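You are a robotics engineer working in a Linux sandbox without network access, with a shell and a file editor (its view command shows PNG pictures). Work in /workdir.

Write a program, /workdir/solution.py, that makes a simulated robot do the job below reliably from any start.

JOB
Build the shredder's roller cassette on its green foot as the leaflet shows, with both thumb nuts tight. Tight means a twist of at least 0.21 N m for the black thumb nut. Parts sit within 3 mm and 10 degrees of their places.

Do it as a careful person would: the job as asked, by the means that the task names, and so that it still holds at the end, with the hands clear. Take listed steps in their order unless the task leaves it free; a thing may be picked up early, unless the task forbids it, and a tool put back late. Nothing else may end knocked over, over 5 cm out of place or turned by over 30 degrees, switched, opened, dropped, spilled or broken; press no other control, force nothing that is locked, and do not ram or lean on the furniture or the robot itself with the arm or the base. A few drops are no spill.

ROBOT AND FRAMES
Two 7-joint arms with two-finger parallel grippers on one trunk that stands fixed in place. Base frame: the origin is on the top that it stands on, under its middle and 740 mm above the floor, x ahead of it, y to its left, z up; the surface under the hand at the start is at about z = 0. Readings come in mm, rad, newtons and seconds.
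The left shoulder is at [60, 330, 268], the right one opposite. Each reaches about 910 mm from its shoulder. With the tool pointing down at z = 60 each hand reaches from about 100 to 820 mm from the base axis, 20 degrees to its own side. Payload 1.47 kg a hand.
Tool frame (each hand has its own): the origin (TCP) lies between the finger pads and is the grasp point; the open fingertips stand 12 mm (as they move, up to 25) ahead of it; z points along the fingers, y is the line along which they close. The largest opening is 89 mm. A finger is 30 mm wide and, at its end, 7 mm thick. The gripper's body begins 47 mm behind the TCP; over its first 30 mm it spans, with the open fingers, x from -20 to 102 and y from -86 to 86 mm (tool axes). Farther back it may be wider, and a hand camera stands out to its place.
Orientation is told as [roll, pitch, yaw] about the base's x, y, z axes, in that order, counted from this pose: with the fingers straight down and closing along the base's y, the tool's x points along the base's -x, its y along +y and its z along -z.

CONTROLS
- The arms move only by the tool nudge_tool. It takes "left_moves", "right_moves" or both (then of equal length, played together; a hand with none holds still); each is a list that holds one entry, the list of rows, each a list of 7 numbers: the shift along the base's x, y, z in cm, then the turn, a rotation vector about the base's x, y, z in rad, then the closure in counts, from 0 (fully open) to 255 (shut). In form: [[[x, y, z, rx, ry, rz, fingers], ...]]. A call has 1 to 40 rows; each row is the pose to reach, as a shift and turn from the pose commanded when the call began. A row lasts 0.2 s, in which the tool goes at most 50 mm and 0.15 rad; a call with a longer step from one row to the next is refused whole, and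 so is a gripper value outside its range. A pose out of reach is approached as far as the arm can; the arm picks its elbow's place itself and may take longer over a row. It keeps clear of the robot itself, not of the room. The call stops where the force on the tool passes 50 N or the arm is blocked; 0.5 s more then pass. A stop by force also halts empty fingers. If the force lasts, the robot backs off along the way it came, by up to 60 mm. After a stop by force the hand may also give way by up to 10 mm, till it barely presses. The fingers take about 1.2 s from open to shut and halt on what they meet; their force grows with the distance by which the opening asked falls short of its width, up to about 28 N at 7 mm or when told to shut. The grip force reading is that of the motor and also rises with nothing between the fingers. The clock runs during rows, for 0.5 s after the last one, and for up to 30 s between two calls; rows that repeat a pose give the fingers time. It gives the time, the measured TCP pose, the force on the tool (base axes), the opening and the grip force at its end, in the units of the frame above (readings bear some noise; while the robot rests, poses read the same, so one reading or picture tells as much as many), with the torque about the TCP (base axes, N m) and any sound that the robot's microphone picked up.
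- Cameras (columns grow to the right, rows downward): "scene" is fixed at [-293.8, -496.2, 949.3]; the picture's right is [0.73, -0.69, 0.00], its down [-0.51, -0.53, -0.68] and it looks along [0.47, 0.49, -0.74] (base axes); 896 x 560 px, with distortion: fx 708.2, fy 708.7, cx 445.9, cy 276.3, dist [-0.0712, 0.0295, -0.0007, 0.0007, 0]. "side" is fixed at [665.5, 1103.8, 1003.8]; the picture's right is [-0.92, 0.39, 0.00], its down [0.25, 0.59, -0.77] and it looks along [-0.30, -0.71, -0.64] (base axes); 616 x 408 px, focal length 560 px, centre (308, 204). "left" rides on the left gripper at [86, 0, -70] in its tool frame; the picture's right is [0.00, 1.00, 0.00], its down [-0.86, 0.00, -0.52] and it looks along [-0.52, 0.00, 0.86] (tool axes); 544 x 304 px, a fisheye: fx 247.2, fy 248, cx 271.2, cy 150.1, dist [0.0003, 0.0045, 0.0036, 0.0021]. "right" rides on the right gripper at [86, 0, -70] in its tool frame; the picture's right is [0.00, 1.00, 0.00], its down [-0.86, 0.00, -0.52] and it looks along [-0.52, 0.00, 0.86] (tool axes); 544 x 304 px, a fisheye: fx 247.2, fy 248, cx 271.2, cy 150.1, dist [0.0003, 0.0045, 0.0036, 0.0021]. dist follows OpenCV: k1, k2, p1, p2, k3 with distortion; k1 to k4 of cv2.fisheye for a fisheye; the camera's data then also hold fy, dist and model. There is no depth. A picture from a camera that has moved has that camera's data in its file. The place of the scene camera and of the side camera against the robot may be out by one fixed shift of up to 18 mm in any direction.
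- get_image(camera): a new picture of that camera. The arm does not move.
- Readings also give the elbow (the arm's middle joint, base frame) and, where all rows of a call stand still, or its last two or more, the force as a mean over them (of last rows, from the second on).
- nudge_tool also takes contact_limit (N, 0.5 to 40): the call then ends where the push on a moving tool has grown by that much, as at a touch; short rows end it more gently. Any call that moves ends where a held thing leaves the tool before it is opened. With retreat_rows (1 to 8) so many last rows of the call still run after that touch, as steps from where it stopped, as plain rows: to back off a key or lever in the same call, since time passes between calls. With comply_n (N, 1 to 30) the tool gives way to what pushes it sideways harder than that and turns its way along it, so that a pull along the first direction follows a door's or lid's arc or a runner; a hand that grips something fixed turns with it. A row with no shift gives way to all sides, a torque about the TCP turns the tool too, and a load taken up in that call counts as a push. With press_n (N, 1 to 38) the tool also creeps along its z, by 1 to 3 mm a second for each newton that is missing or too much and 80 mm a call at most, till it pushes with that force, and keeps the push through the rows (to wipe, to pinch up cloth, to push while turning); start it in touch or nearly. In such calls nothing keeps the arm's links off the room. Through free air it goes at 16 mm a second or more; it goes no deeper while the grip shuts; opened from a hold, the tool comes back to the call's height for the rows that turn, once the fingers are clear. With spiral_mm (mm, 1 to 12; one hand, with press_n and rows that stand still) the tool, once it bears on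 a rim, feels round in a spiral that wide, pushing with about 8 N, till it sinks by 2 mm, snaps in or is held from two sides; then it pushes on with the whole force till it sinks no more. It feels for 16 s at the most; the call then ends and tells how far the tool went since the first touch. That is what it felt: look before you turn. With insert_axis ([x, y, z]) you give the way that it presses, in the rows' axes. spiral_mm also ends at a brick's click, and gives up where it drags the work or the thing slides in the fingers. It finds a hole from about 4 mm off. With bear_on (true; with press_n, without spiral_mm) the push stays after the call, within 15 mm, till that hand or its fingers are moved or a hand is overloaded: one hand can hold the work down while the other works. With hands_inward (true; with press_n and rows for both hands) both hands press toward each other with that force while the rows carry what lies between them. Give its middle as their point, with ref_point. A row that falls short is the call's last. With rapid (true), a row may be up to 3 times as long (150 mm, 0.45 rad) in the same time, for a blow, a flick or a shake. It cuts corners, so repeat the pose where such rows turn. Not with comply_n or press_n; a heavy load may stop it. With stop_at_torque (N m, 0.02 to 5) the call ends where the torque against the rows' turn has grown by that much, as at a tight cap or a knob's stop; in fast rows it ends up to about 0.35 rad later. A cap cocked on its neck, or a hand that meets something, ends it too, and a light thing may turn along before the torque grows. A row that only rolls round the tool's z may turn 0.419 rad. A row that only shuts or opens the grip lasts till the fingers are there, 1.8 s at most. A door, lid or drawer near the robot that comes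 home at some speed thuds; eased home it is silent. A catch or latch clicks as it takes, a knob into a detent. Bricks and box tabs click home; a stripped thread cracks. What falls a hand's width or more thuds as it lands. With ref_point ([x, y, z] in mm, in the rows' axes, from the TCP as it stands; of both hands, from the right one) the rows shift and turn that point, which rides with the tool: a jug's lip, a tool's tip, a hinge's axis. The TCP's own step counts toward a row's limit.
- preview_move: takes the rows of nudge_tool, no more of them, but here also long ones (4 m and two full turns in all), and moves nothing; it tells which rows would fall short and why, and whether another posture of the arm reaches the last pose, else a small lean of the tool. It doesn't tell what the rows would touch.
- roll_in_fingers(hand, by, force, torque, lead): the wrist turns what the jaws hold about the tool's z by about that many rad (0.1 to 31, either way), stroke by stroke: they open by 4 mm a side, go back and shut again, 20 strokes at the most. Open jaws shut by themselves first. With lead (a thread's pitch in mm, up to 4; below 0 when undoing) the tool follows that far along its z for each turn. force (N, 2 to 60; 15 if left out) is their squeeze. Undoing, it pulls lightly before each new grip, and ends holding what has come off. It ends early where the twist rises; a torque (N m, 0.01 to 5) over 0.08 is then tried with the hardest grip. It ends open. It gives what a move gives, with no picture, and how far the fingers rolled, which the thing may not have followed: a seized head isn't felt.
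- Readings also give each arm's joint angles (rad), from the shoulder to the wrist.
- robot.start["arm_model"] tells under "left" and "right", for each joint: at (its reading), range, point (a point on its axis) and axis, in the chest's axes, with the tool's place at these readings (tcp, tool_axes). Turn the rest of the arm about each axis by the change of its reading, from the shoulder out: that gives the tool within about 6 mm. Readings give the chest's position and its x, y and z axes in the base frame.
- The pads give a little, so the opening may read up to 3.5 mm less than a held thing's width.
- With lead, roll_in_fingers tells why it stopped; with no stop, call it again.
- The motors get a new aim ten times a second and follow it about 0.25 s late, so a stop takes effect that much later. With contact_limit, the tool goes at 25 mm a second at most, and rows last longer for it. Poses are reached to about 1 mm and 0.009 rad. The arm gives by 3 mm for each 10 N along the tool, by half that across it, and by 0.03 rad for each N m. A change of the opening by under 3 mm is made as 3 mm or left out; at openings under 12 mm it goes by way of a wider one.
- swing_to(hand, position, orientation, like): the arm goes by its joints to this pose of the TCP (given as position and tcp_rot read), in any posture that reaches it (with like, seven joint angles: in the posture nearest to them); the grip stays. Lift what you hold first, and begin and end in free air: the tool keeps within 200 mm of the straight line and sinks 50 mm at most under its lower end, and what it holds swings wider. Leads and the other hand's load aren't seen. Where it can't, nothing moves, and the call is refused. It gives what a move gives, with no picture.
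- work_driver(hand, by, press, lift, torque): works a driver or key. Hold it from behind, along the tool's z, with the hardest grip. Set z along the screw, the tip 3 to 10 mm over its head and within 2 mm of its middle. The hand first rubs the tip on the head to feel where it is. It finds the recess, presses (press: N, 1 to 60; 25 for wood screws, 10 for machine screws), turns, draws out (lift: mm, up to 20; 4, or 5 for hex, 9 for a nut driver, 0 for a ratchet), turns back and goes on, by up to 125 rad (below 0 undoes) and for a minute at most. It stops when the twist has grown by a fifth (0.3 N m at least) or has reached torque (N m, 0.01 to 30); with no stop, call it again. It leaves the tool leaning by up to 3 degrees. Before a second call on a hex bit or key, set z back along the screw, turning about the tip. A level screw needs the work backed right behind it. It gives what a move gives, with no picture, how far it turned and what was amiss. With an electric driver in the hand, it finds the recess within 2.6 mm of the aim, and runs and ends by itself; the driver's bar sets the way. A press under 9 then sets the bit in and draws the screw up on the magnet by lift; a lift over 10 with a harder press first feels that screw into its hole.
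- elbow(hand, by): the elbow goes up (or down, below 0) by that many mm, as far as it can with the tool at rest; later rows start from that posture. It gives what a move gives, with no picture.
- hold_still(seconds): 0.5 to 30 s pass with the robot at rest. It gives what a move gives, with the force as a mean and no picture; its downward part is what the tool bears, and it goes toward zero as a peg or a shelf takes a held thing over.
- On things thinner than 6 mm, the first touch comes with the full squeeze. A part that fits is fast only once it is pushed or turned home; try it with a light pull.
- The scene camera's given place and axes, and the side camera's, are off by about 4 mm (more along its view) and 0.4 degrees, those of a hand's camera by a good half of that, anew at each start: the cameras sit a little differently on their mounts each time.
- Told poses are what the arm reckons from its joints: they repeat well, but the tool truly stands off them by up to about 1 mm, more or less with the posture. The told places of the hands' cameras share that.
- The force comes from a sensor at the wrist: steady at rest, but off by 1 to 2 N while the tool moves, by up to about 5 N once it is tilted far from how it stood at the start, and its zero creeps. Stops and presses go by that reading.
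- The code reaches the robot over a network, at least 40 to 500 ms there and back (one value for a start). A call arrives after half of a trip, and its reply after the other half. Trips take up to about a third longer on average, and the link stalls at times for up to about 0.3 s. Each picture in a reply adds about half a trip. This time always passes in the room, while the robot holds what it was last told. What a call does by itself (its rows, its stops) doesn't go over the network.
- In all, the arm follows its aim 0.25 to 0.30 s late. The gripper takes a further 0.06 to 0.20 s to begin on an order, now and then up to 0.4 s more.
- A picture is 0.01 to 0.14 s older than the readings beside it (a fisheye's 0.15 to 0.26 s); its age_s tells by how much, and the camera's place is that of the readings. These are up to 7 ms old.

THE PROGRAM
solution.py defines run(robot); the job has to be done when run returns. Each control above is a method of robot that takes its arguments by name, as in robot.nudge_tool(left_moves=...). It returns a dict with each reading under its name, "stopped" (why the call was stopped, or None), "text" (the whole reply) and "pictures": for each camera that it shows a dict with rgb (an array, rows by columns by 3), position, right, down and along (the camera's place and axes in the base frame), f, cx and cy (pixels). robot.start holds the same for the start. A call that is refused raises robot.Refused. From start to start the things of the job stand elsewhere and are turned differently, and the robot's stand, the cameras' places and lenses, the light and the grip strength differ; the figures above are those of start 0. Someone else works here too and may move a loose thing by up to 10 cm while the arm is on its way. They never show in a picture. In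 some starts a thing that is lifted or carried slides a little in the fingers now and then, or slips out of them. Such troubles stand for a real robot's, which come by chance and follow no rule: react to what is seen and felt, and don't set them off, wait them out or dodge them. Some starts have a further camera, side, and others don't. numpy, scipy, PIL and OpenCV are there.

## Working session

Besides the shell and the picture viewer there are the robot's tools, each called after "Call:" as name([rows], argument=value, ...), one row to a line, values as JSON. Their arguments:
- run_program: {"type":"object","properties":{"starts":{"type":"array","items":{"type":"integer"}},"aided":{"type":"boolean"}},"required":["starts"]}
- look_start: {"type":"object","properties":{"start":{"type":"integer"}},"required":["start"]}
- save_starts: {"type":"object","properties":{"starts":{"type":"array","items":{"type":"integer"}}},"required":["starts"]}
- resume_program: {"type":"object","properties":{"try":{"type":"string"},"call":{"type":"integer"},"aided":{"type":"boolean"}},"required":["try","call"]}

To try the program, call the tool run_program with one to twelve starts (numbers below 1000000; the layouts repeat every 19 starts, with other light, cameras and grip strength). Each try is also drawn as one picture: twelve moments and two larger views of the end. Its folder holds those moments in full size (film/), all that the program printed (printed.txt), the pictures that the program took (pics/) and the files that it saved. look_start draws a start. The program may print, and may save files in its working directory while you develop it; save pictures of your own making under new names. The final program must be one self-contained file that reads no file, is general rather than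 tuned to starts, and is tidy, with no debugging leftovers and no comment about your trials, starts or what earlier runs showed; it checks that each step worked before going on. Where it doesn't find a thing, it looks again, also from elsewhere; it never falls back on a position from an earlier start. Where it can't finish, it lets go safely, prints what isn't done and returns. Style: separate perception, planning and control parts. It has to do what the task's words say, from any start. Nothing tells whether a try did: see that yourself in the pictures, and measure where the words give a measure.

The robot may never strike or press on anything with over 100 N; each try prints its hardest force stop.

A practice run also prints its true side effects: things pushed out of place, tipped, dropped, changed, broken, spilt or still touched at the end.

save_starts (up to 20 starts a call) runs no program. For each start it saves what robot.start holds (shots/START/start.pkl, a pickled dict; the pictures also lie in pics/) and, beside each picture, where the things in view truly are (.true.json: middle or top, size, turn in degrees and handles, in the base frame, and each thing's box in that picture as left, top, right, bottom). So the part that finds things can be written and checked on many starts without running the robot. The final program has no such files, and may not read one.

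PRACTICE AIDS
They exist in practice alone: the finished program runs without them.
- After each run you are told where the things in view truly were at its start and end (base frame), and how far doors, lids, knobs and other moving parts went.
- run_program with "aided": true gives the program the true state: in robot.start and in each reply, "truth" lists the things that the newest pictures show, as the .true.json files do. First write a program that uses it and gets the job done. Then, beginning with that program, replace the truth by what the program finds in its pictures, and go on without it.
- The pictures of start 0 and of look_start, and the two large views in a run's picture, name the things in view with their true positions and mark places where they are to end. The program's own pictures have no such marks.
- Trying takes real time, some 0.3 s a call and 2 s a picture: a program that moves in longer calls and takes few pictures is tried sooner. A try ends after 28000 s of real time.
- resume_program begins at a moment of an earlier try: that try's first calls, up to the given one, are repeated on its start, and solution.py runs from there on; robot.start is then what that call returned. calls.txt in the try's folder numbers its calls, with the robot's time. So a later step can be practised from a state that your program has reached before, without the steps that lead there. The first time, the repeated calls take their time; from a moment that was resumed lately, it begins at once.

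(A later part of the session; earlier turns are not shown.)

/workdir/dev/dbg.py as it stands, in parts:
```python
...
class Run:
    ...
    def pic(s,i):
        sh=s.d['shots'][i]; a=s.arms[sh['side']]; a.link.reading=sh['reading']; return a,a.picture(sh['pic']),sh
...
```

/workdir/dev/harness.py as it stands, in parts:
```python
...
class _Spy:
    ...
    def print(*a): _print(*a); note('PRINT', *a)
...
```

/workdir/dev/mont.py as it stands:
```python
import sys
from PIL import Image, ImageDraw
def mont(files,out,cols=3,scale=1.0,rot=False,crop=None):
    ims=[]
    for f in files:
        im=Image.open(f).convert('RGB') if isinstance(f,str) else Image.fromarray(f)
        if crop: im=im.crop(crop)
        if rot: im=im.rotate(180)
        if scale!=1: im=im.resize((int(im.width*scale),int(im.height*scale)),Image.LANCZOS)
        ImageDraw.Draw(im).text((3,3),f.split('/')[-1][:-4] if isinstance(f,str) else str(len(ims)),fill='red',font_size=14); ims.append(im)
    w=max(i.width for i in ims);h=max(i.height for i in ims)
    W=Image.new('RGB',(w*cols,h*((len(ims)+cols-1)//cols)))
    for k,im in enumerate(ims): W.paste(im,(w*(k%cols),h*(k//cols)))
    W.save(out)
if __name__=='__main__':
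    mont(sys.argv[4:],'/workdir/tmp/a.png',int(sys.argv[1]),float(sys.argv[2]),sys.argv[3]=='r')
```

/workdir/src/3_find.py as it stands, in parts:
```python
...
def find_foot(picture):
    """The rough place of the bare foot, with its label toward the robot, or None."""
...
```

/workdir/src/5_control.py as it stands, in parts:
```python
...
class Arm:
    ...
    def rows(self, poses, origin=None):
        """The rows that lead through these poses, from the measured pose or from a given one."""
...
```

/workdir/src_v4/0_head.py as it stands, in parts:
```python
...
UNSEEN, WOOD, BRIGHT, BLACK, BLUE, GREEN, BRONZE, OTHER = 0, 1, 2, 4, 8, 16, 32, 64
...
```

Call:
run_program(starts=[31,32,33,34,35,36,37,38,39,40,41,42], aided=true)

```text
start 31: the program ran to its end; ended at 1280 s after 626 calls; force stops 0; side effects: none; picture: runs/040_start31/film.png
truly, at the start (base frame, mm): cream gear middle [498.0, 121.0, 6.0], turned -84.0 degrees; cream gear middle [251.0, 391.0, 6.0], turned 151.0 degrees; black gear cover middle [137.0, -132.0, 4.0], turned -103.0 degrees; ribbed steel ring middle [404.0, 423.0, 6.0], turned -82.0 degrees; blue spacer middle [227.0, -2.0, 6.0], turned 167.0 degrees; ribbed steel ring middle [94.0, 228.0, 6.0], turned 54.0 degrees; blue spacer middle [261.0, -257.0, 6.0], turned -159.0 degrees; ribbed steel ring middle [557.0, 409.0, 6.0], turned -81.0 degrees; blue spacer middle [367.0, -385.0, 6.0], turned -158.0 degrees; ribbed steel ring middle [234.0, 247.0, 6.0], turned 104.0 degrees; blue spacer middle [288.0, -315.0, 6.0], turned 138.0 degrees; ribbed steel ring middle [417.0, 270.0, 6.0], turned 125.0 degrees; blue spacer middle [401.0, -216.0, 6.0], turned 63.0 degrees; green end plate middle [457.0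, -83.0, 5.0], turned 61.0 degrees; bronze bush middle [422.0, 101.0, 9.0], turned 30.0 degrees; bronze bush middle [302.0, -111.0, 9.0], turned 90.0 degrees
truly, at the end (base frame, mm): cream gear middle [330.0, 28.0, 24.0], turned -20.0 degrees; cream gear middle [330.0, 72.0, 24.0], turned 150.0 degrees; black gear cover middle [330.0, 50.0, 35.0], turned -90.0 degrees; ribbed steel ring middle [330.0, 72.0, 67.0], turned -92.0 degrees; blue spacer middle [330.0, 28.0, 45.0], turned 165.0 degrees; ribbed steel ring middle [330.0, 72.0, 89.0], turned 31.0 degrees; blue spacer middle [330.0, 28.0, 89.0], turned -164.0 degrees; ribbed steel ring middle [330.0, 28.0, 56.0], turned -79.0 degrees; blue spacer middle [330.0, 28.0, 67.0], turned -143.0 degrees; ribbed steel ring middle [330.0, 28.0, 78.0], turned 99.0 degrees; blue spacer middle [330.0, 71.0, 78.0], turned 129.0 degrees; ribbed steel ring middle [330.0, 72.0, 45.0], turned 89.0 degrees; blue spacer middle [331.0, 72.0, 56.0], turned 78.0 degrees; green end plate middle [330.0, 50.0, 101.0], turned 90.0 degrees; bronze bush middle [330.0, 28.0, 106.0], turned 90.0 degrees; bronze bush middle [330.0, 72.0, 106.0], turned 61.0 degrees
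A thumb nut is tightened to 0.30 N m.
A thumb nut is tightened to 0.25 N m.
The cassette is built and both thumb nuts are tight.
sim 1280 s, real 1132 s, cpu 53 s, 626 calls, 90 pics

start 32: the program ran to its end; ended at 1450 s after 615 calls; force stops 0; side effects: none; picture: runs/040_start32/film.png
truly, at the start (base frame, mm): cream gear middle [446.0, 66.0, 6.0], turned -172.0 degrees; cream gear middle [152.0, 454.0, 6.0], turned -161.0 degrees; black gear cover middle [111.0, -73.0, 4.0], turned 94.0 degrees; ribbed steel ring middle [304.0, 293.0, 6.0], turned -122.0 degrees; blue spacer middle [510.0, -372.0, 6.0], turned 26.0 degrees; ribbed steel ring middle [219.0, 150.0, 6.0], turned -20.0 degrees; blue spacer middle [324.0, -330.0, 6.0], turned -68.0 degrees; ribbed steel ring middle [230.0, 26.0, 6.0], turned 136.0 degrees; blue spacer middle [517.0, -184.0, 6.0], turned -60.0 degrees; ribbed steel ring middle [353.0, 538.0, 6.0], turned 81.0 degrees; blue spacer middle [433.0, 133.0, 6.0], turned 148.0 degrees; ribbed steel ring middle [517.0, 359.0, 6.0], turned -77.0 degrees; blue spacer middle [290.0, -128.0, 6.0], turned 86.0 degrees; green end plate middle [448.0, -187.0, 5.0], turned 86.0 degrees; bronze bush middle [278.0, 440.0, 9.0], turned -170.0 degrees; bronze bush middle [465.0, 210.0, 9.0], turned 54.0 degrees
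truly, at the end (base frame, mm): cream gear middle [330.0, 122.0, 24.0], turned -150.0 degrees; cream gear middle [330.0, 78.0, 24.0], turned -19.0 degrees; black gear cover middle [330.0, 100.0, 35.0], turned 90.0 degrees; ribbed steel ring middle [330.0, 78.0, 78.0], turned -139.0 degrees; blue spacer middle [330.0, 122.0, 78.0], turned 42.0 degrees; ribbed steel ring middle [330.0, 122.0, 45.0], turned -30.0 degrees; blue spacer middle [330.0, 122.0, 56.0], turned -54.0 degrees; ribbed steel ring middle [330.0, 122.0, 67.0], turned 93.0 degrees; blue spacer middle [329.0, 78.0, 89.0], turned 27.0 degrees; ribbed steel ring middle [330.0, 78.0, 56.0], turned 40.0 degrees; blue spacer middle [330.0, 78.0, 45.0], turned 91.0 degrees; ribbed steel ring middle [330.0, 122.0, 89.0], turned -90.0 degrees; blue spacer middle [331.0, 78.0, 67.0], turned 74.0 degrees; green end plate middle [330.0, 100.0, 101.0], turned 90.0 degrees; bronze bush middle [330.0, 78.0, 106.0], turned 144.0 degrees; bronze bush middle [330.0, 122.0, 106.0], turned 55.0 degrees
Trying again, as the fingers missed the gear.
Trying again, as the left hand did not get where it was sent (stopped in row 16 (left hand): the held thing left the tool; the commanded pose is now the measured one).
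A thumb nut is tightened to 0.25 N m.
A thumb nut is tightened to 0.25 N m.
The cassette is built and both thumb nuts are tight.
sim 1450 s, real 1270 s, cpu 50 s, 615 calls, 104 pics

start 33: the program ran to its end; ended at 1284 s after 643 calls; force stops 0; side effects: none; picture: runs/040_start33/film.png
truly, at the start (base frame, mm): cream gear middle [135.0, 202.0, 6.0], turned -95.0 degrees; cream gear middle [369.0, 450.0, 6.0], turned -138.0 degrees; black gear cover middle [313.0, -76.0, 4.0], turned -79.0 degrees; ribbed steel ring middle [483.0, 284.0, 6.0], turned -80.0 degrees; blue spacer middle [110.0, 38.0, 6.0], turned -177.0 degrees; ribbed steel ring middle [315.0, 325.0, 6.0], turned 44.0 degrees; blue spacer middle [167.0, 93.0, 6.0], turned 24.0 degrees; ribbed steel ring middle [252.0, 419.0, 6.0], turned 160.0 degrees; blue spacer middle [358.0, -296.0, 6.0], turned -87.0 degrees; ribbed steel ring middle [475.0, 550.0, 6.0], turned -144.0 degrees; blue spacer middle [134.0, -146.0, 6.0], turned 4.0 degrees; ribbed steel ring middle [483.0, 463.0, 6.0], turned -3.0 degrees; blue spacer middle [229.0, -246.0, 6.0], turned -173.0 degrees; green end plate middle [561.0, -140.0, 5.0], turned 24.0 degrees; bronze bush middle [249.0, 151.0, 9.0], turned 146.0 degrees; bronze bush middle [498.0, 375.0, 9.0], turned -12.0 degrees
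truly, at the end (base frame, mm): cream gear middle [330.0, 128.0, 24.0], turned -140.0 degrees; cream gear middle [330.0, 172.0, 24.0], turned 150.0 degrees; black gear cover middle [330.0, 150.0, 35.0], turned -90.0 degrees; ribbed steel ring middle [330.0, 128.0, 78.0], turned -21.0 degrees; blue spacer middle [331.0, 128.0, 89.0], turned -157.0 degrees; ribbed steel ring middle [330.0, 172.0, 67.0], turned -30.0 degrees; blue spacer middle [330.0, 129.0, 45.0], turned 13.0 degrees; ribbed steel ring middle [330.0, 172.0, 89.0], turned 151.0 degrees; blue spacer middle [330.0, 173.0, 56.0], turned -87.0 degrees; ribbed steel ring middle [330.0, 172.0, 45.0], turned -151.0 degrees; blue spacer middle [330.0, 128.0, 67.0], turned 2.0 degrees; ribbed steel ring middle [330.0, 128.0, 56.0], turned -20.0 degrees; blue spacer middle [329.0, 172.0, 78.0], turned -173.0 degrees; green end plate middle [330.0, 150.0, 101.0], turned 90.0 degrees; bronze bush middle [330.0, 128.0, 106.0], turned -138.0 degrees; bronze bush middle [330.0, 172.0, 106.0], turned -27.0 degrees
Trying again, as the gear is no longer where it was.
Trying again, as no gear is in sight and in reach.
A thumb nut is tightened to 0.27 N m.
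A thumb nut is tightened to 0.30 N m.
The cassette is built and both thumb nuts are tight.
sim 1284 s, real 1143 s, cpu 64 s, 643 calls, 114 pics

start 34: the program ran to its end; ended at 1312 s after 633 calls; force stops 0; side effects: none; picture: runs/040_start34/film.png
truly, at the start (base frame, mm): cream gear middle [278.0, -31.0, 6.0], turned 127.0 degrees; cream gear middle [222.0, 248.0, 6.0], turned 2.0 degrees; black gear cover middle [280.0, -162.0, 4.0], turned 13.0 degrees; ribbed steel ring middle [335.0, 538.0, 6.0], turned -18.0 degrees; blue spacer middle [492.0, -250.0, 6.0], turned -61.0 degrees; ribbed steel ring middle [197.0, 401.0, 6.0], turned 41.0 degrees; blue spacer middle [484.0, 70.0, 6.0], turned -6.0 degrees; ribbed steel ring middle [352.0, 395.0, 6.0], turned 113.0 degrees; blue spacer middle [216.0, 158.0, 6.0], turned -75.0 degrees; ribbed steel ring middle [470.0, 607.0, 6.0], turned -28.0 degrees; blue spacer middle [435.0, -71.0, 6.0], turned 84.0 degrees; ribbed steel ring middle [483.0, 413.0, 6.0], turned -108.0 degrees; blue spacer middle [496.0, -143.0, 6.0], turned -73.0 degrees; green end plate middle [400.0, 57.0, 5.0], turned 89.0 degrees; bronze bush middle [407.0, 304.0, 9.0], turned 96.0 degrees; bronze bush middle [417.0, 222.0, 9.0], turned 139.0 degrees
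truly, at the end (base frame, mm): cream gear middle [330.0, 172.0, 24.0], turned 89.0 degrees; cream gear middle [330.0, 128.0, 24.0], turned 40.0 degrees; black gear cover middle [330.0, 150.0, 35.0], turned 90.0 degrees; ribbed steel ring middle [330.0, 128.0, 78.0], turned -80.0 degrees; blue spacer middle [329.0, 128.0, 67.0], turned -53.0 degrees; ribbed steel ring middle [330.0, 172.0, 89.0], turned 28.0 degrees; blue spacer middle [330.0, 129.0, 89.0], turned 57.0 degrees; ribbed steel ring middle [330.0, 172.0, 45.0], turned 90.0 degrees; blue spacer middle [329.0, 172.0, 56.0], turned -76.0 degrees; ribbed steel ring middle [330.0, 128.0, 56.0], turned -80.0 degrees; blue spacer middle [330.0, 128.0, 45.0], turned 74.0 degrees; ribbed steel ring middle [330.0, 172.0, 67.0], turned -149.0 degrees; blue spacer middle [329.0, 172.0, 78.0], turned -73.0 degrees; green end plate middle [330.0, 150.0, 101.0], turned 90.0 degrees; bronze bush middle [330.0, 172.0, 106.0], turned 96.0 degrees; bronze bush middle [330.0, 128.0, 106.0], turned 49.0 degrees
Trying again, as the fingers missed the ring.
A thumb nut is tightened to 0.27 N m.
Trying again, as the left hand did not get where it was sent (stopped in row 18 (left hand): the held thing left the tool; the commanded pose is now the measured one).
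Trying again, as the left hand did not get where it was sent (stopped in row 19 (left hand): the held thing left the tool; the commanded pose is now the measured one).
A thumb nut is tightened to 0.30 N m.
The cassette is built and both thumb nuts are tight.
sim 1312 s, real 1135 s, cpu 52 s, 633 calls, 111 pics

start 35: the program ran to its end; ended at 1362 s after 569 calls; force stops 0; side effects: none; picture: runs/040_start35/film.png
truly, at the start (base frame, mm): cream gear middle [137.0, 35.0, 6.0], turned 174.0 degrees; cream gear middle [167.0, 350.0, 6.0], turned 36.0 degrees; black gear cover middle [196.0, -297.0, 4.0], turned -73.0 degrees; ribbed steel ring middle [115.0, 476.0, 6.0], turned -121.0 degrees; blue spacer middle [452.0, -79.0, 6.0], turned -21.0 degrees; ribbed steel ring middle [322.0, 281.0, 6.0], turned 173.0 degrees; blue spacer middle [383.0, -92.0, 6.0], turned -23.0 degrees; ribbed steel ring middle [486.0, 418.0, 6.0], turned 166.0 degrees; blue spacer middle [244.0, -80.0, 6.0], turned 174.0 degrees; ribbed steel ring middle [306.0, 424.0, 6.0], turned 68.0 degrees; blue spacer middle [215.0, -142.0, 6.0], turned 17.0 degrees; ribbed steel ring middle [85.0, 169.0, 6.0], turned -34.0 degrees; blue spacer middle [374.0, -34.0, 6.0], turned 125.0 degrees; green end plate middle [417.0, -290.0, 5.0], turned 132.0 degrees; bronze bush middle [401.0, 145.0, 9.0], turned 77.0 degrees; bronze bush middle [355.0, 535.0, 9.0], turned -117.0 degrees
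truly, at the end (base frame, mm): cream gear middle [280.0, 78.0, 24.0], turned -20.0 degrees; black gear cover middle [280.0, 100.0, 35.0], turned 90.0 degrees; ribbed steel ring middle [280.0, 78.0, 78.0], turned 159.0 degrees; blue spacer middle [280.0, 78.0, 67.0], turned 10.0 degrees; ribbed steel ring middle [280.0, 78.0, 56.0], turned 161.0 degrees; blue spacer middle [280.0, 122.0, 56.0], turned -23.0 degrees; ribbed steel ring middle [280.0, 122.0, 67.0], turned 91.0 degrees; blue spacer middle [279.0, 78.0, 89.0], turned 159.0 degrees; ribbed steel ring middle [280.0, 122.0, 45.0], turned 30.0 degrees; ribbed steel ring middle [280.0, 122.0, 89.0], turned -31.0 degrees; blue spacer middle [279.0, 78.0, 45.0], turned 122.0 degrees; green end plate middle [280.0, 100.0, 101.0], turned -90.0 degrees; bronze bush middle [280.0, 122.0, 106.0], turned 79.0 degrees; bronze bush middle [280.0, 78.0, 106.0], turned -163.0 degrees; black thumb nut middle [280.0, 25.0, 115.0], turned 65.0 degrees; black thumb nut middle [280.0, 175.0, 115.0], turned 97.0 degrees
A thumb nut is tightened to 0.27 N m.
A thumb nut is tightened to 0.30 N m.
The cassette is built and both thumb nuts are tight.
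sim 1362 s, real 1168 s, cpu 44 s, 569 calls, 88 pics

start 36: the program ran to its end; ended at 1288 s after 586 calls; force stops 0; side effects: none; picture: runs/040_start36/film.png
truly, at the start (base frame, mm): cream gear middle [445.0, 67.0, 6.0], turned -82.0 degrees; cream gear middle [379.0, 490.0, 6.0], turned 95.0 degrees; black gear cover middle [133.0, -93.0, 4.0], turned -119.0 degrees; ribbed steel ring middle [191.0, 224.0, 6.0], turned -161.0 degrees; blue spacer middle [404.0, 0.0, 6.0], turned 164.0 degrees; ribbed steel ring middle [186.0, 465.0, 6.0], turned 26.0 degrees; blue spacer middle [239.0, 85.0, 6.0], turned -148.0 degrees; ribbed steel ring middle [456.0, 386.0, 6.0], turned 163.0 degrees; blue spacer middle [385.0, -321.0, 6.0], turned -170.0 degrees; ribbed steel ring middle [279.0, 439.0, 6.0], turned 47.0 degrees; blue spacer middle [263.0, -141.0, 6.0], turned 74.0 degrees; ribbed steel ring middle [246.0, 342.0, 6.0], turned -73.0 degrees; blue spacer middle [374.0, -241.0, 6.0], turned -131.0 degrees; green end plate middle [504.0, -219.0, 5.0], turned -119.0 degrees; bronze bush middle [362.0, 312.0, 9.0], turned -61.0 degrees; bronze bush middle [443.0, 453.0, 9.0], turned -135.0 degrees
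truly, at the end (base frame, mm): cream gear middle [330.0, 172.0, 24.0], turned -90.0 degrees; cream gear middle [330.0, 128.0, 24.0], turned 40.0 degrees; black gear cover middle [330.0, 150.0, 35.0], turned -90.0 degrees; ribbed steel ring middle [330.0, 172.0, 89.0], turned -151.0 degrees; blue spacer middle [331.0, 128.0, 45.0], turned 165.0 degrees; ribbed steel ring middle [330.0, 172.0, 67.0], turned -30.0 degrees; blue spacer middle [330.0, 172.0, 56.0], turned -149.0 degrees; ribbed steel ring middle [330.0, 172.0, 45.0], turned 150.0 degrees; blue spacer middle [330.0, 128.0, 89.0], turned -139.0 degrees; ribbed steel ring middle [330.0, 128.0, 56.0], turned 41.0 degrees; blue spacer middle [330.0, 128.0, 67.0], turned 75.0 degrees; ribbed steel ring middle [330.0, 128.0, 78.0], turned -81.0 degrees; blue spacer middle [330.0, 172.0, 78.0], turned -132.0 degrees; green end plate middle [330.0, 150.0, 101.0], turned -90.0 degrees; bronze bush middle [330.0, 128.0, 106.0], turned -91.0 degrees; bronze bush middle [330.0, 172.0, 106.0], turned -135.0 degrees
A thumb nut is tightened to 0.25 N m.
A thumb nut is tightened to 0.25 N m.
The cassette is built and both thumb nuts are tight.
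sim 1288 s, real 1200 s, cpu 46 s, 586 calls, 87 pics

start 37: the program ran to its end; ended at 1558 s after 846 calls; force stops 0; side effects: none; picture: runs/040_start37/film.png
truly, at the start (base frame, mm): cream gear middle [435.0, 305.0, 6.0], turned 82.0 degrees; cream gear middle [201.0, 81.0, 6.0], turned 2.0 degrees; black gear cover middle [283.0, -321.0, 4.0], turned -95.0 degrees; ribbed steel ring middle [170.0, 392.0, 6.0], turned 114.0 degrees; blue spacer middle [518.0, 25.0, 6.0], turned -73.0 degrees; ribbed steel ring middle [348.0, 267.0, 6.0], turned 150.0 degrees; blue spacer middle [270.0, -186.0, 6.0], turned 139.0 degrees; ribbed steel ring middle [417.0, 68.0, 6.0], turned -91.0 degrees; blue spacer middle [247.0, -122.0, 6.0], turned 154.0 degrees; ribbed steel ring middle [552.0, 405.0, 6.0], turned -66.0 degrees; blue spacer middle [175.0, -159.0, 6.0], turned 5.0 degrees; ribbed steel ring middle [252.0, 233.0, 6.0], turned -114.0 degrees; blue spacer middle [409.0, -376.0, 6.0], turned -74.0 degrees; green end plate middle [437.0, -204.0, 5.0], turned 106.0 degrees; bronze bush middle [320.0, 426.0, 9.0], turned 170.0 degrees; bronze bush middle [517.0, -57.0, 9.0], turned -18.0 degrees
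truly, at the end (base frame, mm): cream gear middle [330.0, 28.0, 24.0], turned 98.0 degrees; cream gear middle [330.0, 72.0, 24.0], turned 30.0 degrees; black gear cover middle [330.0, 50.0, 35.0], turned -90.0 degrees; ribbed steel ring middle [330.0, 72.0, 89.0], turned 90.0 degrees; blue spacer middle [330.0, 28.0, 89.0], turned 1.0 degrees; ribbed steel ring middle [330.0, 72.0, 67.0], turned 90.0 degrees; blue spacer middle [329.0, 28.0, 45.0], turned 121.0 degrees; ribbed steel ring middle [330.0, 72.0, 45.0], turned -30.0 degrees; blue spacer middle [330.0, 28.0, 67.0], turned 139.0 degrees; ribbed steel ring middle [330.0, 28.0, 56.0], turned -142.0 degrees; blue spacer middle [330.0, 72.0, 78.0], turned -57.0 degrees; ribbed steel ring middle [330.0, 28.0, 78.0], turned -140.0 degrees; blue spacer middle [330.0, 73.0, 56.0], turned -58.0 degrees; green end plate middle [330.0, 50.0, 101.0], turned 90.0 degrees; bronze bush middle [330.0, 28.0, 106.0], turned -25.0 degrees; bronze bush middle [330.0, 72.0, 106.0], turned -79.0 degrees
Trying again, as the right hand did not get where it was sent (stopped in row 15 (right hand): the held thing left the tool; the commanded pose is now the measured one).
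Trying again, as the fingers missed the ring.
Trying again, as the right hand did not get where it was sent (stopped in row 14 (right hand): the held thing left the tool; the commanded pose is now the measured one).
Trying again, as the left hand did not get where it was sent (stopped in row 19 (left hand): the held thing left the tool; the commanded pose is now the measured one).
Trying again, as the right hand did not get where it was sent (stopped in row 13 (right hand): the held thing left the tool; the commanded pose is now the measured one).
Trying again, as the bush is no longer where it was.
A thumb nut is tightened to 0.30 N m.
Trying again, as the left hand did not get where it was sent (stopped in row 6 (left hand): the held thing left the tool; the commanded pose is now the measured one).
A thumb nut is tightened to 0.30 N m.
The cassette is built and both thumb nuts are tight.
sim 1558 s, real 1303 s, cpu 73 s, 846 calls, 163 pics

start 38: the program ran to its end; ended at 3108 s after 1970 calls; force stops 0; side effects: none; picture: runs/040_start38/film.png
truly, at the start (base frame, mm): cream gear middle [85.0, 229.0, 6.0], turned -28.0 degrees; cream gear middle [221.0, 192.0, 6.0], turned 31.0 degrees; black gear cover middle [328.0, -205.0, 4.0], turned 63.0 degrees; ribbed steel ring middle [348.0, 259.0, 6.0], turned 106.0 degrees; blue spacer middle [406.0, -399.0, 6.0], turned 70.0 degrees; ribbed steel ring middle [490.0, 148.0, 6.0], turned -27.0 degrees; blue spacer middle [209.0, 62.0, 6.0], turned 166.0 degrees; ribbed steel ring middle [386.0, 449.0, 6.0], turned 128.0 degrees; blue spacer middle [498.0, -25.0, 6.0], turned 37.0 degrees; ribbed steel ring middle [318.0, 161.0, 6.0], turned 164.0 degrees; blue spacer middle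 [395.0, -346.0, 6.0], turned -3.0 degrees; ribbed steel ring middle [590.0, 297.0, 6.0], turned -157.0 degrees; blue spacer middle [184.0, -322.0, 6.0], turned -58.0 degrees; green end plate middle [555.0, -322.0, 5.0], turned -67.0 degrees; bronze bush middle [248.0, 8.0, 9.0], turned 155.0 degrees; bronze bush middle [503.0, 242.0, 9.0], turned 34.0 degrees
truly, at the end (base frame, mm): cream gear middle [85.0, 229.0, 6.0], turned -28.0 degrees; cream gear middle [330.0, 22.0, 24.0], turned 91.0 degrees; black gear cover middle [328.0, -205.0, 4.0], turned 63.0 degrees; ribbed steel ring middle [348.0, 259.0, 6.0], turned 106.0 degrees; blue spacer middle [406.0, -399.0, 6.0], turned 70.0 degrees; ribbed steel ring middle [490.0, 148.0, 6.0], turned -27.0 degrees; blue spacer middle [209.0, 62.0, 6.0], turned 166.0 degrees; ribbed steel ring middle [386.0, 449.0, 6.0], turned 128.0 degrees; blue spacer middle [498.0, -25.0, 6.0], turned 37.0 degrees; ribbed steel ring middle [318.0, 161.0, 6.0], turned 164.0 degrees; blue spacer middle [395.0, -346.0, 6.0], turned -3.0 degrees; ribbed steel ring middle [590.0, 297.0, 6.0], turned -157.0 degrees; blue spacer middle [184.0, -322.0, 6.0], turned -58.0 degrees; green end plate middle [555.0, -322.0, 5.0], turned -67.0 degrees; bronze bush middle [248.0, 8.0, 9.0], turned 155.0 degrees; bronze bush middle [503.0, 242.0, 9.0], turned 34.0 degrees
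Trying again, as no gear is in sight and in reach.
Trying again, as no gear is in sight and in reach.
Trying again, as no gear is in sight and in reach.
Trying again, as no gear is in sight and in reach.
Trying again, as no gear is in sight and in reach.
Trying again, as no gear is in sight and in reach.
Trying again, as no gear is in sight and in reach.
Trying again, as no gear is in sight and in reach.
Trying again, as no gear is in sight and in reach.
Trying again, as no gear is in sight and in reach.
Not done, as the gear could not be seated. Still to be fitted: gear, gear cover, ring, spacer, ring, spacer, ring, spacer, ring, spacer, ring, spacer, end plate, bush, bush, thumb nut, thumb nut.
sim 3108 s, real 2559 s, cpu 561 s, 1970 calls, 614 pics

start 39: the program ran to its end; ended at 1208 s after 543 calls; force stops 0; side effects: none; picture: runs/040_start39/film.png
truly, at the start (base frame, mm): cream gear middle [376.0, 214.0, 6.0], turned 78.0 degrees; cream gear middle [242.0, 281.0, 6.0], turned -6.0 degrees; black gear cover middle [361.0, -234.0, 4.0], turned 51.0 degrees; ribbed steel ring middle [339.0, 303.0, 6.0], turned 16.0 degrees; blue spacer middle [508.0, -23.0, 6.0], turned 115.0 degrees; ribbed steel ring middle [415.0, 55.0, 6.0], turned -178.0 degrees; blue spacer middle [287.0, -94.0, 6.0], turned 172.0 degrees; ribbed steel ring middle [266.0, 394.0, 6.0], turned -53.0 degrees; blue spacer middle [384.0, -73.0, 6.0], turned -112.0 degrees; ribbed steel ring middle [214.0, 158.0, 6.0], turned 73.0 degrees; blue spacer middle [495.0, -206.0, 6.0], turned -100.0 degrees; ribbed steel ring middle [428.0, 306.0, 6.0], turned 82.0 degrees; blue spacer middle [229.0, -161.0, 6.0], turned -25.0 degrees; green end plate middle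 [304.0, -457.0, 5.0], turned 105.0 degrees; bronze bush middle [447.0, 469.0, 9.0], turned 170.0 degrees; bronze bush middle [232.0, 64.0, 9.0], turned -48.0 degrees
truly, at the end (base frame, mm): cream gear middle [330.0, 72.0, 24.0], turned 91.0 degrees; cream gear middle [330.0, 28.0, 24.0], turned -20.0 degrees; black gear cover middle [330.0, 50.0, 35.0], turned 90.0 degrees; ribbed steel ring middle [330.0, 28.0, 56.0], turned -19.0 degrees; blue spacer middle [330.0, 28.0, 89.0], turned 92.0 degrees; ribbed steel ring middle [330.0, 72.0, 45.0], turned -90.0 degrees; blue spacer middle [331.0, 72.0, 56.0], turned -157.0 degrees; ribbed steel ring middle [330.0, 72.0, 89.0], turned -150.0 degrees; blue spacer middle [330.0, 28.0, 67.0], turned -157.0 degrees; ribbed steel ring middle [330.0, 28.0, 78.0], turned 100.0 degrees; blue spacer middle [329.0, 72.0, 78.0], turned -97.0 degrees; ribbed steel ring middle [330.0, 72.0, 67.0], turned 90.0 degrees; blue spacer middle [330.0, 28.0, 45.0], turned -30.0 degrees; green end plate middle [330.0, 50.0, 101.0], turned 90.0 degrees; bronze bush middle [330.0, 72.0, 106.0], turned 138.0 degrees; bronze bush middle [330.0, 28.0, 106.0], turned 12.0 degrees
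A thumb nut is tightened to 0.30 N m.
A thumb nut is tightened to 0.27 N m.
The cassette is built and both thumb nuts are tight.
sim 1208 s, real 1070 s, cpu 46 s, 543 calls, 87 pics

start 40: the program ran to its end; ended at 1384 s after 662 calls; force stops 0; side effects: none; picture: runs/040_start40/film.png
truly, at the start (base frame, mm): cream gear middle [215.0, 315.0, 6.0], turned 169.0 degrees; cream gear middle [192.0, 532.0, 6.0], turned -143.0 degrees; black gear cover middle [120.0, -93.0, 4.0], turned -91.0 degrees; ribbed steel ring middle [104.0, 484.0, 6.0], turned 30.0 degrees; blue spacer middle [228.0, -161.0, 6.0], turned -35.0 degrees; ribbed steel ring middle [348.0, 302.0, 6.0], turned 157.0 degrees; blue spacer middle [399.0, 64.0, 6.0], turned 70.0 degrees; ribbed steel ring middle [401.0, 499.0, 6.0], turned -55.0 degrees; blue spacer middle [233.0, -352.0, 6.0], turned 145.0 degrees; ribbed steel ring middle [394.0, 412.0, 6.0], turned 90.0 degrees; blue spacer middle [276.0, -106.0, 6.0], turned 168.0 degrees; ribbed steel ring middle [197.0, 161.0, 6.0], turned 45.0 degrees; blue spacer middle [510.0, -163.0, 6.0], turned -90.0 degrees; green end plate middle [377.0, -162.0, 5.0], turned -87.0 degrees; bronze bush middle [248.0, -19.0, 9.0], turned 105.0 degrees; bronze bush middle [203.0, -13.0, 9.0], turned 71.0 degrees
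truly, at the end (base frame, mm): cream gear middle [280.0, 78.0, 24.0], turned 158.0 degrees; cream gear middle [280.0, 122.0, 24.0], turned 151.0 degrees; black gear cover middle [280.0, 100.0, 35.0], turned -90.0 degrees; ribbed steel ring middle [280.0, 122.0, 89.0], turned -90.0 degrees; ribbed steel ring middle [280.0, 122.0, 67.0], turned 151.0 degrees; blue spacer middle [280.0, 79.0, 45.0], turned 68.0 degrees; ribbed steel ring middle [280.0, 78.0, 56.0], turned -80.0 degrees; ribbed steel ring middle [280.0, 122.0, 45.0], turned 88.0 degrees; blue spacer middle [280.0, 78.0, 67.0], turned -162.0 degrees; ribbed steel ring middle [280.0, 78.0, 78.0], turned 98.0 degrees; blue spacer middle [280.0, 122.0, 78.0], turned 80.0 degrees; green end plate middle [280.0, 100.0, 101.0], turned -90.0 degrees; bronze bush middle [280.0, 78.0, 106.0], turned -99.0 degrees; bronze bush middle [280.0, 122.0, 106.0], turned -47.0 degrees; black thumb nut middle [280.0, 175.0, 115.0], turned 121.0 degrees; black thumb nut middle [280.0, 25.0, 115.0], turned 175.0 degrees
Trying again, as the left hand did not get where it was sent (stopped in row 9 (left hand): the held thing left the tool; the commanded pose is now the measured one).
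A thumb nut is tightened to 0.25 N m.
A thumb nut is tightened to 0.25 N m.
The cassette is built and both thumb nuts are tight.
sim 1384 s, real 1273 s, cpu 57 s, 662 calls, 106 pics

start 41: the program ran to its end; ended at 89 s after 78 calls; force stops 0; side effects: none; picture: runs/040_start41/film.png
truly, at the start (base frame, mm): cream gear middle [241.0, 199.0, 6.0], turned -145.0 degrees; cream gear middle [296.0, 406.0, 6.0], turned 98.0 degrees; black gear cover middle [359.0, -282.0, 4.0], turned -101.0 degrees; ribbed steel ring middle [286.0, 486.0, 6.0], turned -93.0 degrees; blue spacer middle [102.0, -208.0, 6.0], turned 49.0 degrees; ribbed steel ring middle [418.0, 227.0, 6.0], turned 43.0 degrees; blue spacer middle [162.0, -107.0, 6.0], turned 89.0 degrees; ribbed steel ring middle [99.0, 193.0, 6.0], turned -136.0 degrees; blue spacer middle [391.0, -133.0, 6.0], turned 28.0 degrees; ribbed steel ring middle [448.0, 396.0, 6.0], turned -78.0 degrees; blue spacer middle [163.0, 42.0, 6.0], turned -80.0 degrees; ribbed steel ring middle [607.0, 295.0, 6.0], turned -102.0 degrees; blue spacer middle [425.0, -18.0, 6.0], turned -156.0 degrees; green end plate middle [511.0, -323.0, 5.0], turned -96.0 degrees; bronze bush middle [192.0, 303.0, 9.0], turned 106.0 degrees; bronze bush middle [478.0, 19.0, 9.0], turned -37.0 degrees
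truly, at the end (base frame, mm): cream gear middle [241.0, 199.0, 6.0], turned -145.0 degrees; cream gear middle [296.0, 406.0, 6.0], turned 98.0 degrees; black gear cover middle [359.0, -282.0, 4.0], turned -101.0 degrees; ribbed steel ring middle [286.0, 486.0, 6.0], turned -93.0 degrees; blue spacer middle [102.0, -208.0, 6.0], turned 49.0 degrees; ribbed steel ring middle [418.0, 227.0, 6.0], turned 43.0 degrees; blue spacer middle [162.0, -107.0, 6.0], turned 89.0 degrees; ribbed steel ring middle [99.0, 193.0, 6.0], turned -136.0 degrees; blue spacer middle [391.0, -133.0, 6.0], turned 28.0 degrees; ribbed steel ring middle [448.0, 396.0, 6.0], turned -78.0 degrees; blue spacer middle [163.0, 42.0, 6.0], turned -80.0 degrees; ribbed steel ring middle [607.0, 295.0, 6.0], turned -102.0 degrees; blue spacer middle [425.0, -18.0, 6.0], turned -156.0 degrees; green end plate middle [511.0, -323.0, 5.0], turned -96.0 degrees; bronze bush middle [192.0, 303.0, 9.0], turned 106.0 degrees; bronze bush middle [478.0, 19.0, 9.0], turned -37.0 degrees
Looking again, as the foot is not in sight.
Looking again, as the foot is not in sight.
Looking again, as the foot is not in sight.
Not done, as the foot was not found. Still to be fitted: gear, gear, gear cover, ring, spacer, ring, spacer, ring, spacer, ring, spacer, ring, spacer, end plate, bush, bush, thumb nut, thumb nut.
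sim 89 s, real 84 s, cpu 9 s, 78 calls, 24 pics

start 42: the program ran to its end; ended at 2869 s after 1765 calls; force stops 0; side effects: none; picture: runs/040_start42/film.png
truly, at the start (base frame, mm): cream gear middle [239.0, 254.0, 6.0], turned 128.0 degrees; cream gear middle [146.0, 211.0, 6.0], turned -18.0 degrees; black gear cover middle [193.0, -205.0, 4.0], turned -40.0 degrees; ribbed steel ring middle [167.0, 348.0, 6.0], turned -150.0 degrees; blue spacer middle [213.0, -400.0, 6.0], turned 78.0 degrees; ribbed steel ring middle [363.0, 214.0, 6.0], turned 33.0 degrees; blue spacer middle [477.0, 78.0, 6.0], turned 20.0 degrees; ribbed steel ring middle [224.0, 442.0, 6.0], turned -21.0 degrees; blue spacer middle [461.0, -121.0, 6.0], turned 178.0 degrees; ribbed steel ring middle [490.0, 375.0, 6.0], turned -95.0 degrees; blue spacer middle [213.0, -55.0, 6.0], turned 1.0 degrees; ribbed steel ring middle [481.0, 235.0, 6.0], turned -19.0 degrees; blue spacer middle [450.0, -255.0, 6.0], turned 43.0 degrees; green end plate middle [613.0, -162.0, 5.0], turned 127.0 degrees; bronze bush middle [423.0, 46.0, 9.0], turned -90.0 degrees; bronze bush middle [237.0, 69.0, 9.0], turned 101.0 degrees
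truly, at the end (base frame, mm): cream gear middle [330.0, 72.0, 24.0], turned 150.0 degrees; cream gear middle [330.0, 28.0, 24.0], turned -20.0 degrees; black gear cover middle [330.0, 50.0, 35.0], turned -90.0 degrees; ribbed steel ring middle [167.0, 348.0, 6.0], turned -150.0 degrees; blue spacer middle [213.0, -400.0, 6.0], turned 78.0 degrees; ribbed steel ring middle [330.0, 72.0, 45.0], turned 30.0 degrees; blue spacer middle [330.0, 72.0, 78.0], turned 79.0 degrees; ribbed steel ring middle [330.0, 28.0, 78.0], turned -79.0 degrees; blue spacer middle [330.0, 72.0, 56.0], turned 178.0 degrees; ribbed steel ring middle [330.0, 28.0, 56.0], turned -79.0 degrees; blue spacer middle [330.0, 28.0, 67.0], turned 0.0 degrees; ribbed steel ring middle [330.0, 72.0, 67.0], turned 27.0 degrees; blue spacer middle [331.0, 29.0, 45.0], turned 42.0 degrees; green end plate middle [613.0, -162.0, 5.0], turned 127.0 degrees; bronze bush middle [423.0, 46.0, 9.0], turned -90.0 degrees; bronze bush middle [237.0, 69.0, 9.0], turned 101.0 degrees
Trying again, as the left hand did not get where it was sent (stopped in row 7 (left hand): the held thing left the tool; the commanded pose is now the measured one).
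Trying again, as there is no room around the ring.
Trying again, as no ring is in sight and in reach.
Trying again, as no ring is in sight and in reach.
Trying again, as no ring is in sight and in reach.
Trying again, as no ring is in sight and in reach.
Trying again, as no ring is in sight and in reach.
Trying again, as no ring is in sight and in reach.
Trying again, as no ring is in sight and in reach.
Trying again, as no ring is in sight and in reach.
Trying again, as the fingers missed the ring.
Not done, as the ring could not be seated. Still to be fitted: ring, spacer, end plate, bush, bush, thumb nut, thumb nut.
sim 2869 s, real 2243 s, cpu 299 s, 1765 calls, 503 pics
```

```bash
cd /workdir/dev; cat dbg.py; cat lib.py | head -40; grep -vE "pic |preview|truth" ../runs/040_start38/log.txt | head -40 | cut -c1-420; echo ----; grep -vE "pic |preview|truth" ../runs/040_start42/log.txt | awk '/STEP ring 22 83/{c++} c>=1' | head -40 | cut -c1-200
```

```text
from lib import *
import re
loadsrc(globals(),'9')
class Run:
    def __init__(s,name):
        s.dir=f'/workdir/runs/{name}'; s.d=pickle.load(open(s.dir+'/shots.pkl','rb')); s.log=open(s.dir+'/log.txt').read().split('\n')
        class R: pass
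        r=R(); r.start=s.d['start']; s.job=Job(r); s.arms={a.side:a for a in s.job.arms}
        for l in s.log:
            if l.startswith('gauge'):
                v=list(map(float,re.findall(r'-?\d+\.?\d*',l))); a=s.arms[l.split()[1]]; a.foot=np.array([v[0],v[1],0,deg(v[2]),0,0]); a.mount=np.array(v[3:9])
    def pic(s,i):
        sh=s.d['shots'][i]; a=s.arms[sh['side']]; a.link.reading=sh['reading']; return a,a.picture(sh['pic']),sh
def overlay(p,sets,centre,half=75,z=4,cols=((255,0,0),(0,255,255),(255,255,0))):
    c=np.clip(np.round(centre).astype(int),half,[544-half,304-half]); im=cv2.resize(np.clip(p.smooth,0,255).astype(np.uint8)[c[1]-half:c[1]+half,c[0]-half:c[0]+half],None,fx=z,fy=z,interpolation=cv2.INTER_CUBIC)
    for P,col in zip(sets,cols):
        for q in P-c+half: cv2.circle(im,(int(((q[0]+.5)*z-.5)*16),int(((q[1]+.5)*z-.5)*16)),18,col,-1,cv2.LINE_AA,4)
    return im
def model_px(p,kind,place): return p.project(put(visible(partial(part_edges,kind),p,place),place)[0])
import sys,glob,pickle,os,time
sys.path.insert(0,'/workdir/dev')
import numpy as np, cv2
from mont import mont
from cam import truth
def source(upto='9'):
    return ''.join(open(f).read() for f in sorted(glob.glob('/workdir/src/*.py')) if os.path.basename(f)[0]<=upto)
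def loadsrc(g,upto='9'):
    for f in sorted(glob.glob('/workdir/src/*.py')):
        if os.path.basename(f)[0]<=upto: exec(compile(open(f).read(),f,'exec'),g)
np.set_printoptions(precision=2, suppress=True, linewidth=200)
def note(*a): print(*[f'{x:.2f}' if isinstance(x,(float,np.floating)) else x for x in a])
  parked right True [ 278.1 -641.4]
gauge left [330.46   0.31] -0.20 [ 0.43 -1.2   2.72  0.22 -0.68 -0.35] 0.88
  parked left True [278. 642.]
gauge right [330.59   1.61] 0.08 [-0.43 -1.78  2.09 -0.46 -0.13  0.02] 0.87
KNOWN [('ring', 795, 392, 1), ('thumb nut', 779, 441, 1), ('thumb nut', 779, 314, 1), ('ring', 386, 453, 4), ('ring', 593, 301, 9), ('spacer', 405, -396, 4), ('spacer', 181, -322, 6), ('spacer', 393, -345, 7), ('gear', 81, 230, 8), ('end plate', 554, -321, 7), ('ring', 319, 163, 12), ('ring', 348, 260, 11), ('spacer', 498, -24, 15), ('gear cover', 329, -204, 10), ('gear', 221, 194, 12), ('ring', 491, 150, 8), ('space
STEP gear 22 18 113.30
  parked right True [ 278.1 -641.2]
  closer [220.93 192.56   0.    -0.51   0.     0.  ] [217.94 193.05  27.01   2.98  -0.22] 64 8.53
  grip 48.1 23.1 [-0.14 -0.35 -0.51  0.    0.  ]
  carry 18 58.50
    stop 84 stopped in row 10 (left hand): the force on the tool changed by as much as was asked; the commanded pose now lies on the row's line, as far along as the tool got
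  closer [421.16 363.23   0.     0.27   0.     0.  ] [421.16 363.23  24.29   1.66   0.  ] 64 1.49
  grip 48.1 22.4 [ 0.64  0.17  0.11  0.   -0.  ]
  carry 21 56.40
  in hand [0.67 0.59 0.59 0.51 0.51] [-0.08 -0.88 -0.1  -0.15  0.12]
    stop 99 stopped in row 11 (left hand): the force on the tool changed by as much as was asked; the commanded pose now lies on the row's line, as far along as the tool got
  lowered 91.20 [ 0.6  0.  38.7  0.  -0. ]
  on pins 1 0.98 0.97 [-0.36 -0.23  1.24] -0.10
STEP gear -22 18 188.90
  parked left True [276.9 640.9]
  parked right True [ 277.6 -640.6]
  parked left True [278.3 642.2]
  parked right True [ 277.6 -641.6]
  parked left True [278.  641.4]
  stray gear [333.39 102.47  14.85] 0.01/27/109 0.00/22/64 0.00/26/98 0.00/24/84 -0.00/26/105
  stray gear [ 331.97 -101.64   13.5 ] 0.08/21/60 0.08/22/63 0.08/27/123 0.07/22/60 0.07/27/115
  margin 25
  margin 40
  margin 55
  margin 70
PRINT Trying again, as no gear is in sight and in reach.
STEP gear -22 18 427.80
  on pins 1 0.21 0.00 [ 0.39 -0.29 93.99] -0.06
  on pins 5 0.18 0.07 [  1.04  -0.03 100.81] 0.06
  stray gear [332.52 102.35  15.37] 0.01/27/109 0.00/22/62 0.00/26/100 -0.00/24/85 -0.01/24/74
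  stray gear [ 331.45 -101.88   13.56] 0.08/20/57 0.08/21/60 0.08/27/116 0.08/22/64 0.07/27/123
  stray gear [  97.88 -329.36   51.25] 0.73/38/40 0.73/35/41 0.72/41/43 0.72/41/69 0.71/40/33
  level? [ 0.7  -0.16]
  STRAY gear [  24.52 -303.14   37.66    0.      0.04    0.7 ]
  parked right True [ 277.9 -640.9]
----
STEP ring 22 83 744.50
PRINT Trying again, as there is no room around the ring.
STEP ring 22 83 755.70
  stray ring [170.8  347.98  18.46] 0.85/6/12 0.85/6/12 0.84/5/11 0.83/7/14 0.77/16/169
  level? [0.7  0.98]
  STRAY ring [166.62 347.25   0.    -0.51   0.     0.  ]
  parked left True [277.7 641.6]
  unreachable right [167.83 346.94  27.54  -3.39  -0.44]
  unreachable right [167.83 346.94  27.54  -3.39  -0.44]
  unreachable right [167.83 346.94  27.54  -3.39  -0.44]
  unreachable right [167.83 346.94  27.54  -3.39  -0.44]
  unreachable right [167.83 346.94  27.54  -3.39  -0.44]
  unreachable right [167.83 346.94  27.54  -3.39  -0.44]
  unreachable right [167.83 346.94  27.54  -3.39  -0.44]
  unreachable right [167.83 346.94  27.54  -3.39  -0.44]
  parked right True [ 277.7 -641. ]
  parked left True [277.  640.1]
  parked right True [ 277.8 -641.4]
  parked left True [277.8 641.6]
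  parked right True [ 277.5 -641. ]
  margin 25
  margin 40
  margin 55
  margin 70
PRINT Trying again, as no ring is in sight and in reach.
STEP ring 22 83 1016.90
  on pins 1 0.37 0.30 [-0.31  0.28  5.78] 0.04
  on pins 5 0.28 0.30 [-1.15  0.17  7.71] -0.13
  parked left True [277.8 641. ]
  parked right True [ 278.  -641.3]
  parked left True [278.  641.7]
  parked right True [ 277.8 -640.7]
  parked left True [277.4 640.8]
  margin 25
  margin 40
  margin 55
  margin 70
PRINT Trying again, as no ring is in sight and in reach.
STEP ring 22 83 1299.20
  on pins 1 0.46 0.68 [ 0.25 -0.33  7.18] 0.03
```

```bash
cd /workdir/dev; cat > v27.py <<'E'
# pictures and colour classes: RUN idx...
from dbg import *
PAL=np.zeros((256,3),np.uint8)
for k,c in {WOOD:(200,160,100),BRIGHT:(255,255,255),BLACK:(0,0,0),BLACK|BRIGHT:(128,128,128),BLUE:(0,0,255),GREEN:(0,200,0),BRONZE:(255,100,0),OTHER:(255,0,255),UNSEEN:(60,0,60)}.items(): PAL[k]=c
if __name__=='__main__':
    r=Run(sys.argv[1]); rows=[]
    for i in map(int,sys.argv[2:]):
        a,p,sh=r.pic(i); print(i,a.side,a.wood,find_foot(p))
        rows.append(np.hstack([sh['pic']['rgb'].astype(np.uint8),PAL[p.colours]]))
    cv2.imwrite('/workdir/tmp/a.png',np.vstack(rows)[...,::-1])
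E
python3 v27.py 040_start41 0 5 6
```

```text
0 left [ 0.13 -0.48  4.32] None
5 left [ 0.13 -0.48  4.32] None
6 left [ 0.13 -0.48  4.32] None
```

View /workdir/tmp/a.png

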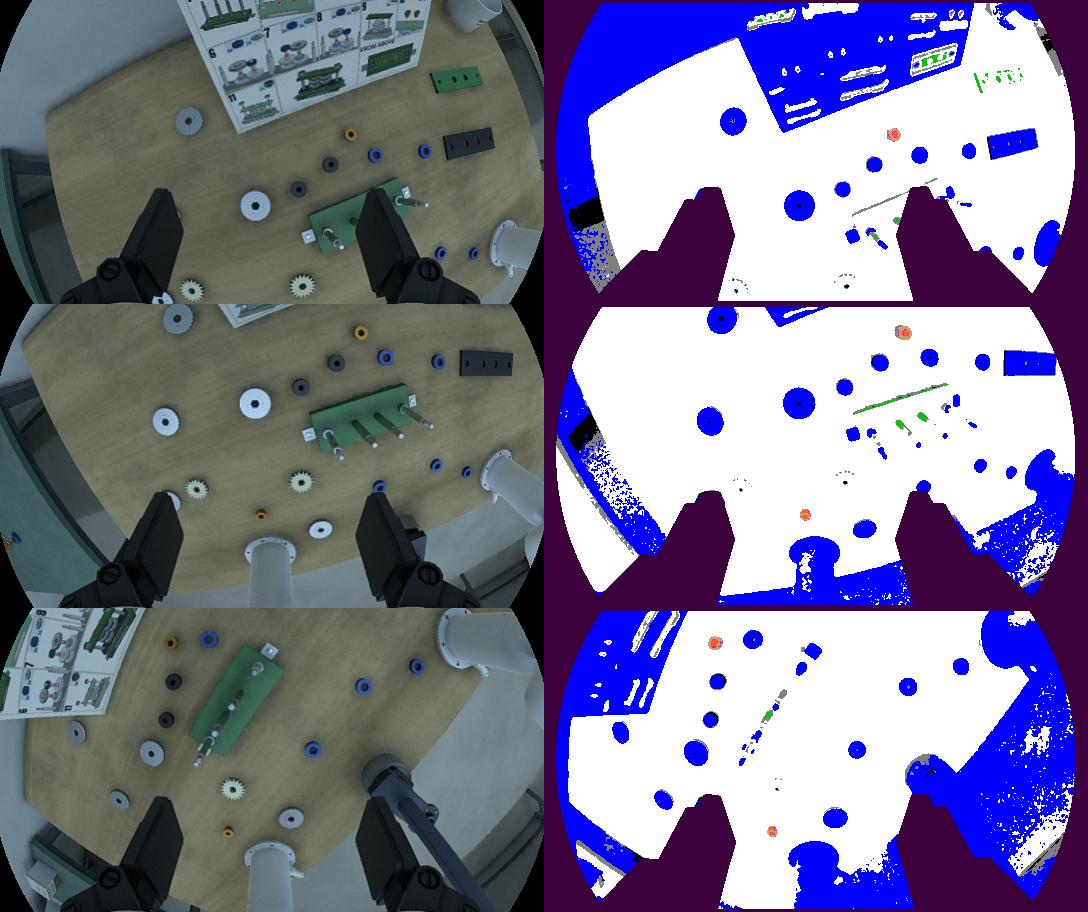

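Call:
save_starts(starts=[1000,1001,1002,1003,1004,1005,1006,1007,1008,1009,1010,1011,1012,1013,1014,1015,1016,1017,1018,1019])

```text
shots/1000: start.pkl, pics/000_scene.true.json, pics/000_right.true.json, pics/000_left.true.json, pics/000_side.true.json
shots/1001: start.pkl, pics/000_scene.true.json, pics/000_right.true.json, pics/000_left.true.json, pics/000_side.true.json
shots/1002: start.pkl, pics/000_scene.true.json, pics/000_right.true.json, pics/000_left.true.json, pics/000_side.true.json
shots/1003: start.pkl, pics/000_scene.true.json, pics/000_right.true.json, pics/000_left.true.json, pics/000_side.true.json
shots/1004: start.pkl, pics/000_scene.true.json, pics/000_right.true.json, pics/000_left.true.json, pics/000_side.true.json
shots/1005: start.pkl, pics/000_scene.true.json, pics/000_right.true.json, pics/000_left.true.json, pics/000_side.true.json
shots/1006: start.pkl, pics/000_scene.true.json, pics/000_right.true.json, pics/000_left.true.json, pics/000_side.true.json
shots/1007: start.pkl, pics/000_scene.true.json, pics/000_right.true.json, pics/000_left.true.json, pics/000_side.true.json
shots/1008: start.pkl, pics/000_scene.true.json, pics/000_right.true.json, pics/000_left.true.json, pics/000_side.true.json
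shots/1009: start.pkl, pics/000_scene.true.json, pics/000_right.true.json, pics/000_left.true.json, pics/000_side.true.json
shots/1010: start.pkl, pics/000_scene.true.json, pics/000_right.true.json, pics/000_left.true.json, pics/000_side.true.json
shots/1011: start.pkl, pics/000_scene.true.json, pics/000_right.true.json, pics/000_left.true.json, pics/000_side.true.json
shots/1012: start.pkl, pics/000_scene.true.json, pics/000_right.true.json, pics/000_left.true.json, pics/000_side.true.json
shots/1013: start.pkl, pics/000_scene.true.json, pics/000_right.true.json, pics/000_left.true.json, pics/000_side.true.json
shots/1014: start.pkl, pics/000_scene.true.json, pics/000_right.true.json, pics/000_left.true.json, pics/000_side.true.json
shots/1015: start.pkl, pics/000_scene.true.json, pics/000_right.true.json, pics/000_left.true.json, pics/000_side.true.json
shots/1016: start.pkl, pics/000_scene.true.json, pics/000_right.true.json, pics/000_left.true.json, pics/000_side.true.json
shots/1017: start.pkl, pics/000_scene.true.json, pics/000_right.true.json, pics/000_left.true.json, pics/000_side.true.json
shots/1018: start.pkl, pics/000_scene.true.json, pics/000_right.true.json, pics/000_left.true.json, pics/000_side.true.json
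shots/1019: start.pkl, pics/000_scene.true.json, pics/000_right.true.json, pics/000_left.true.json, pics/000_side.true.json
```

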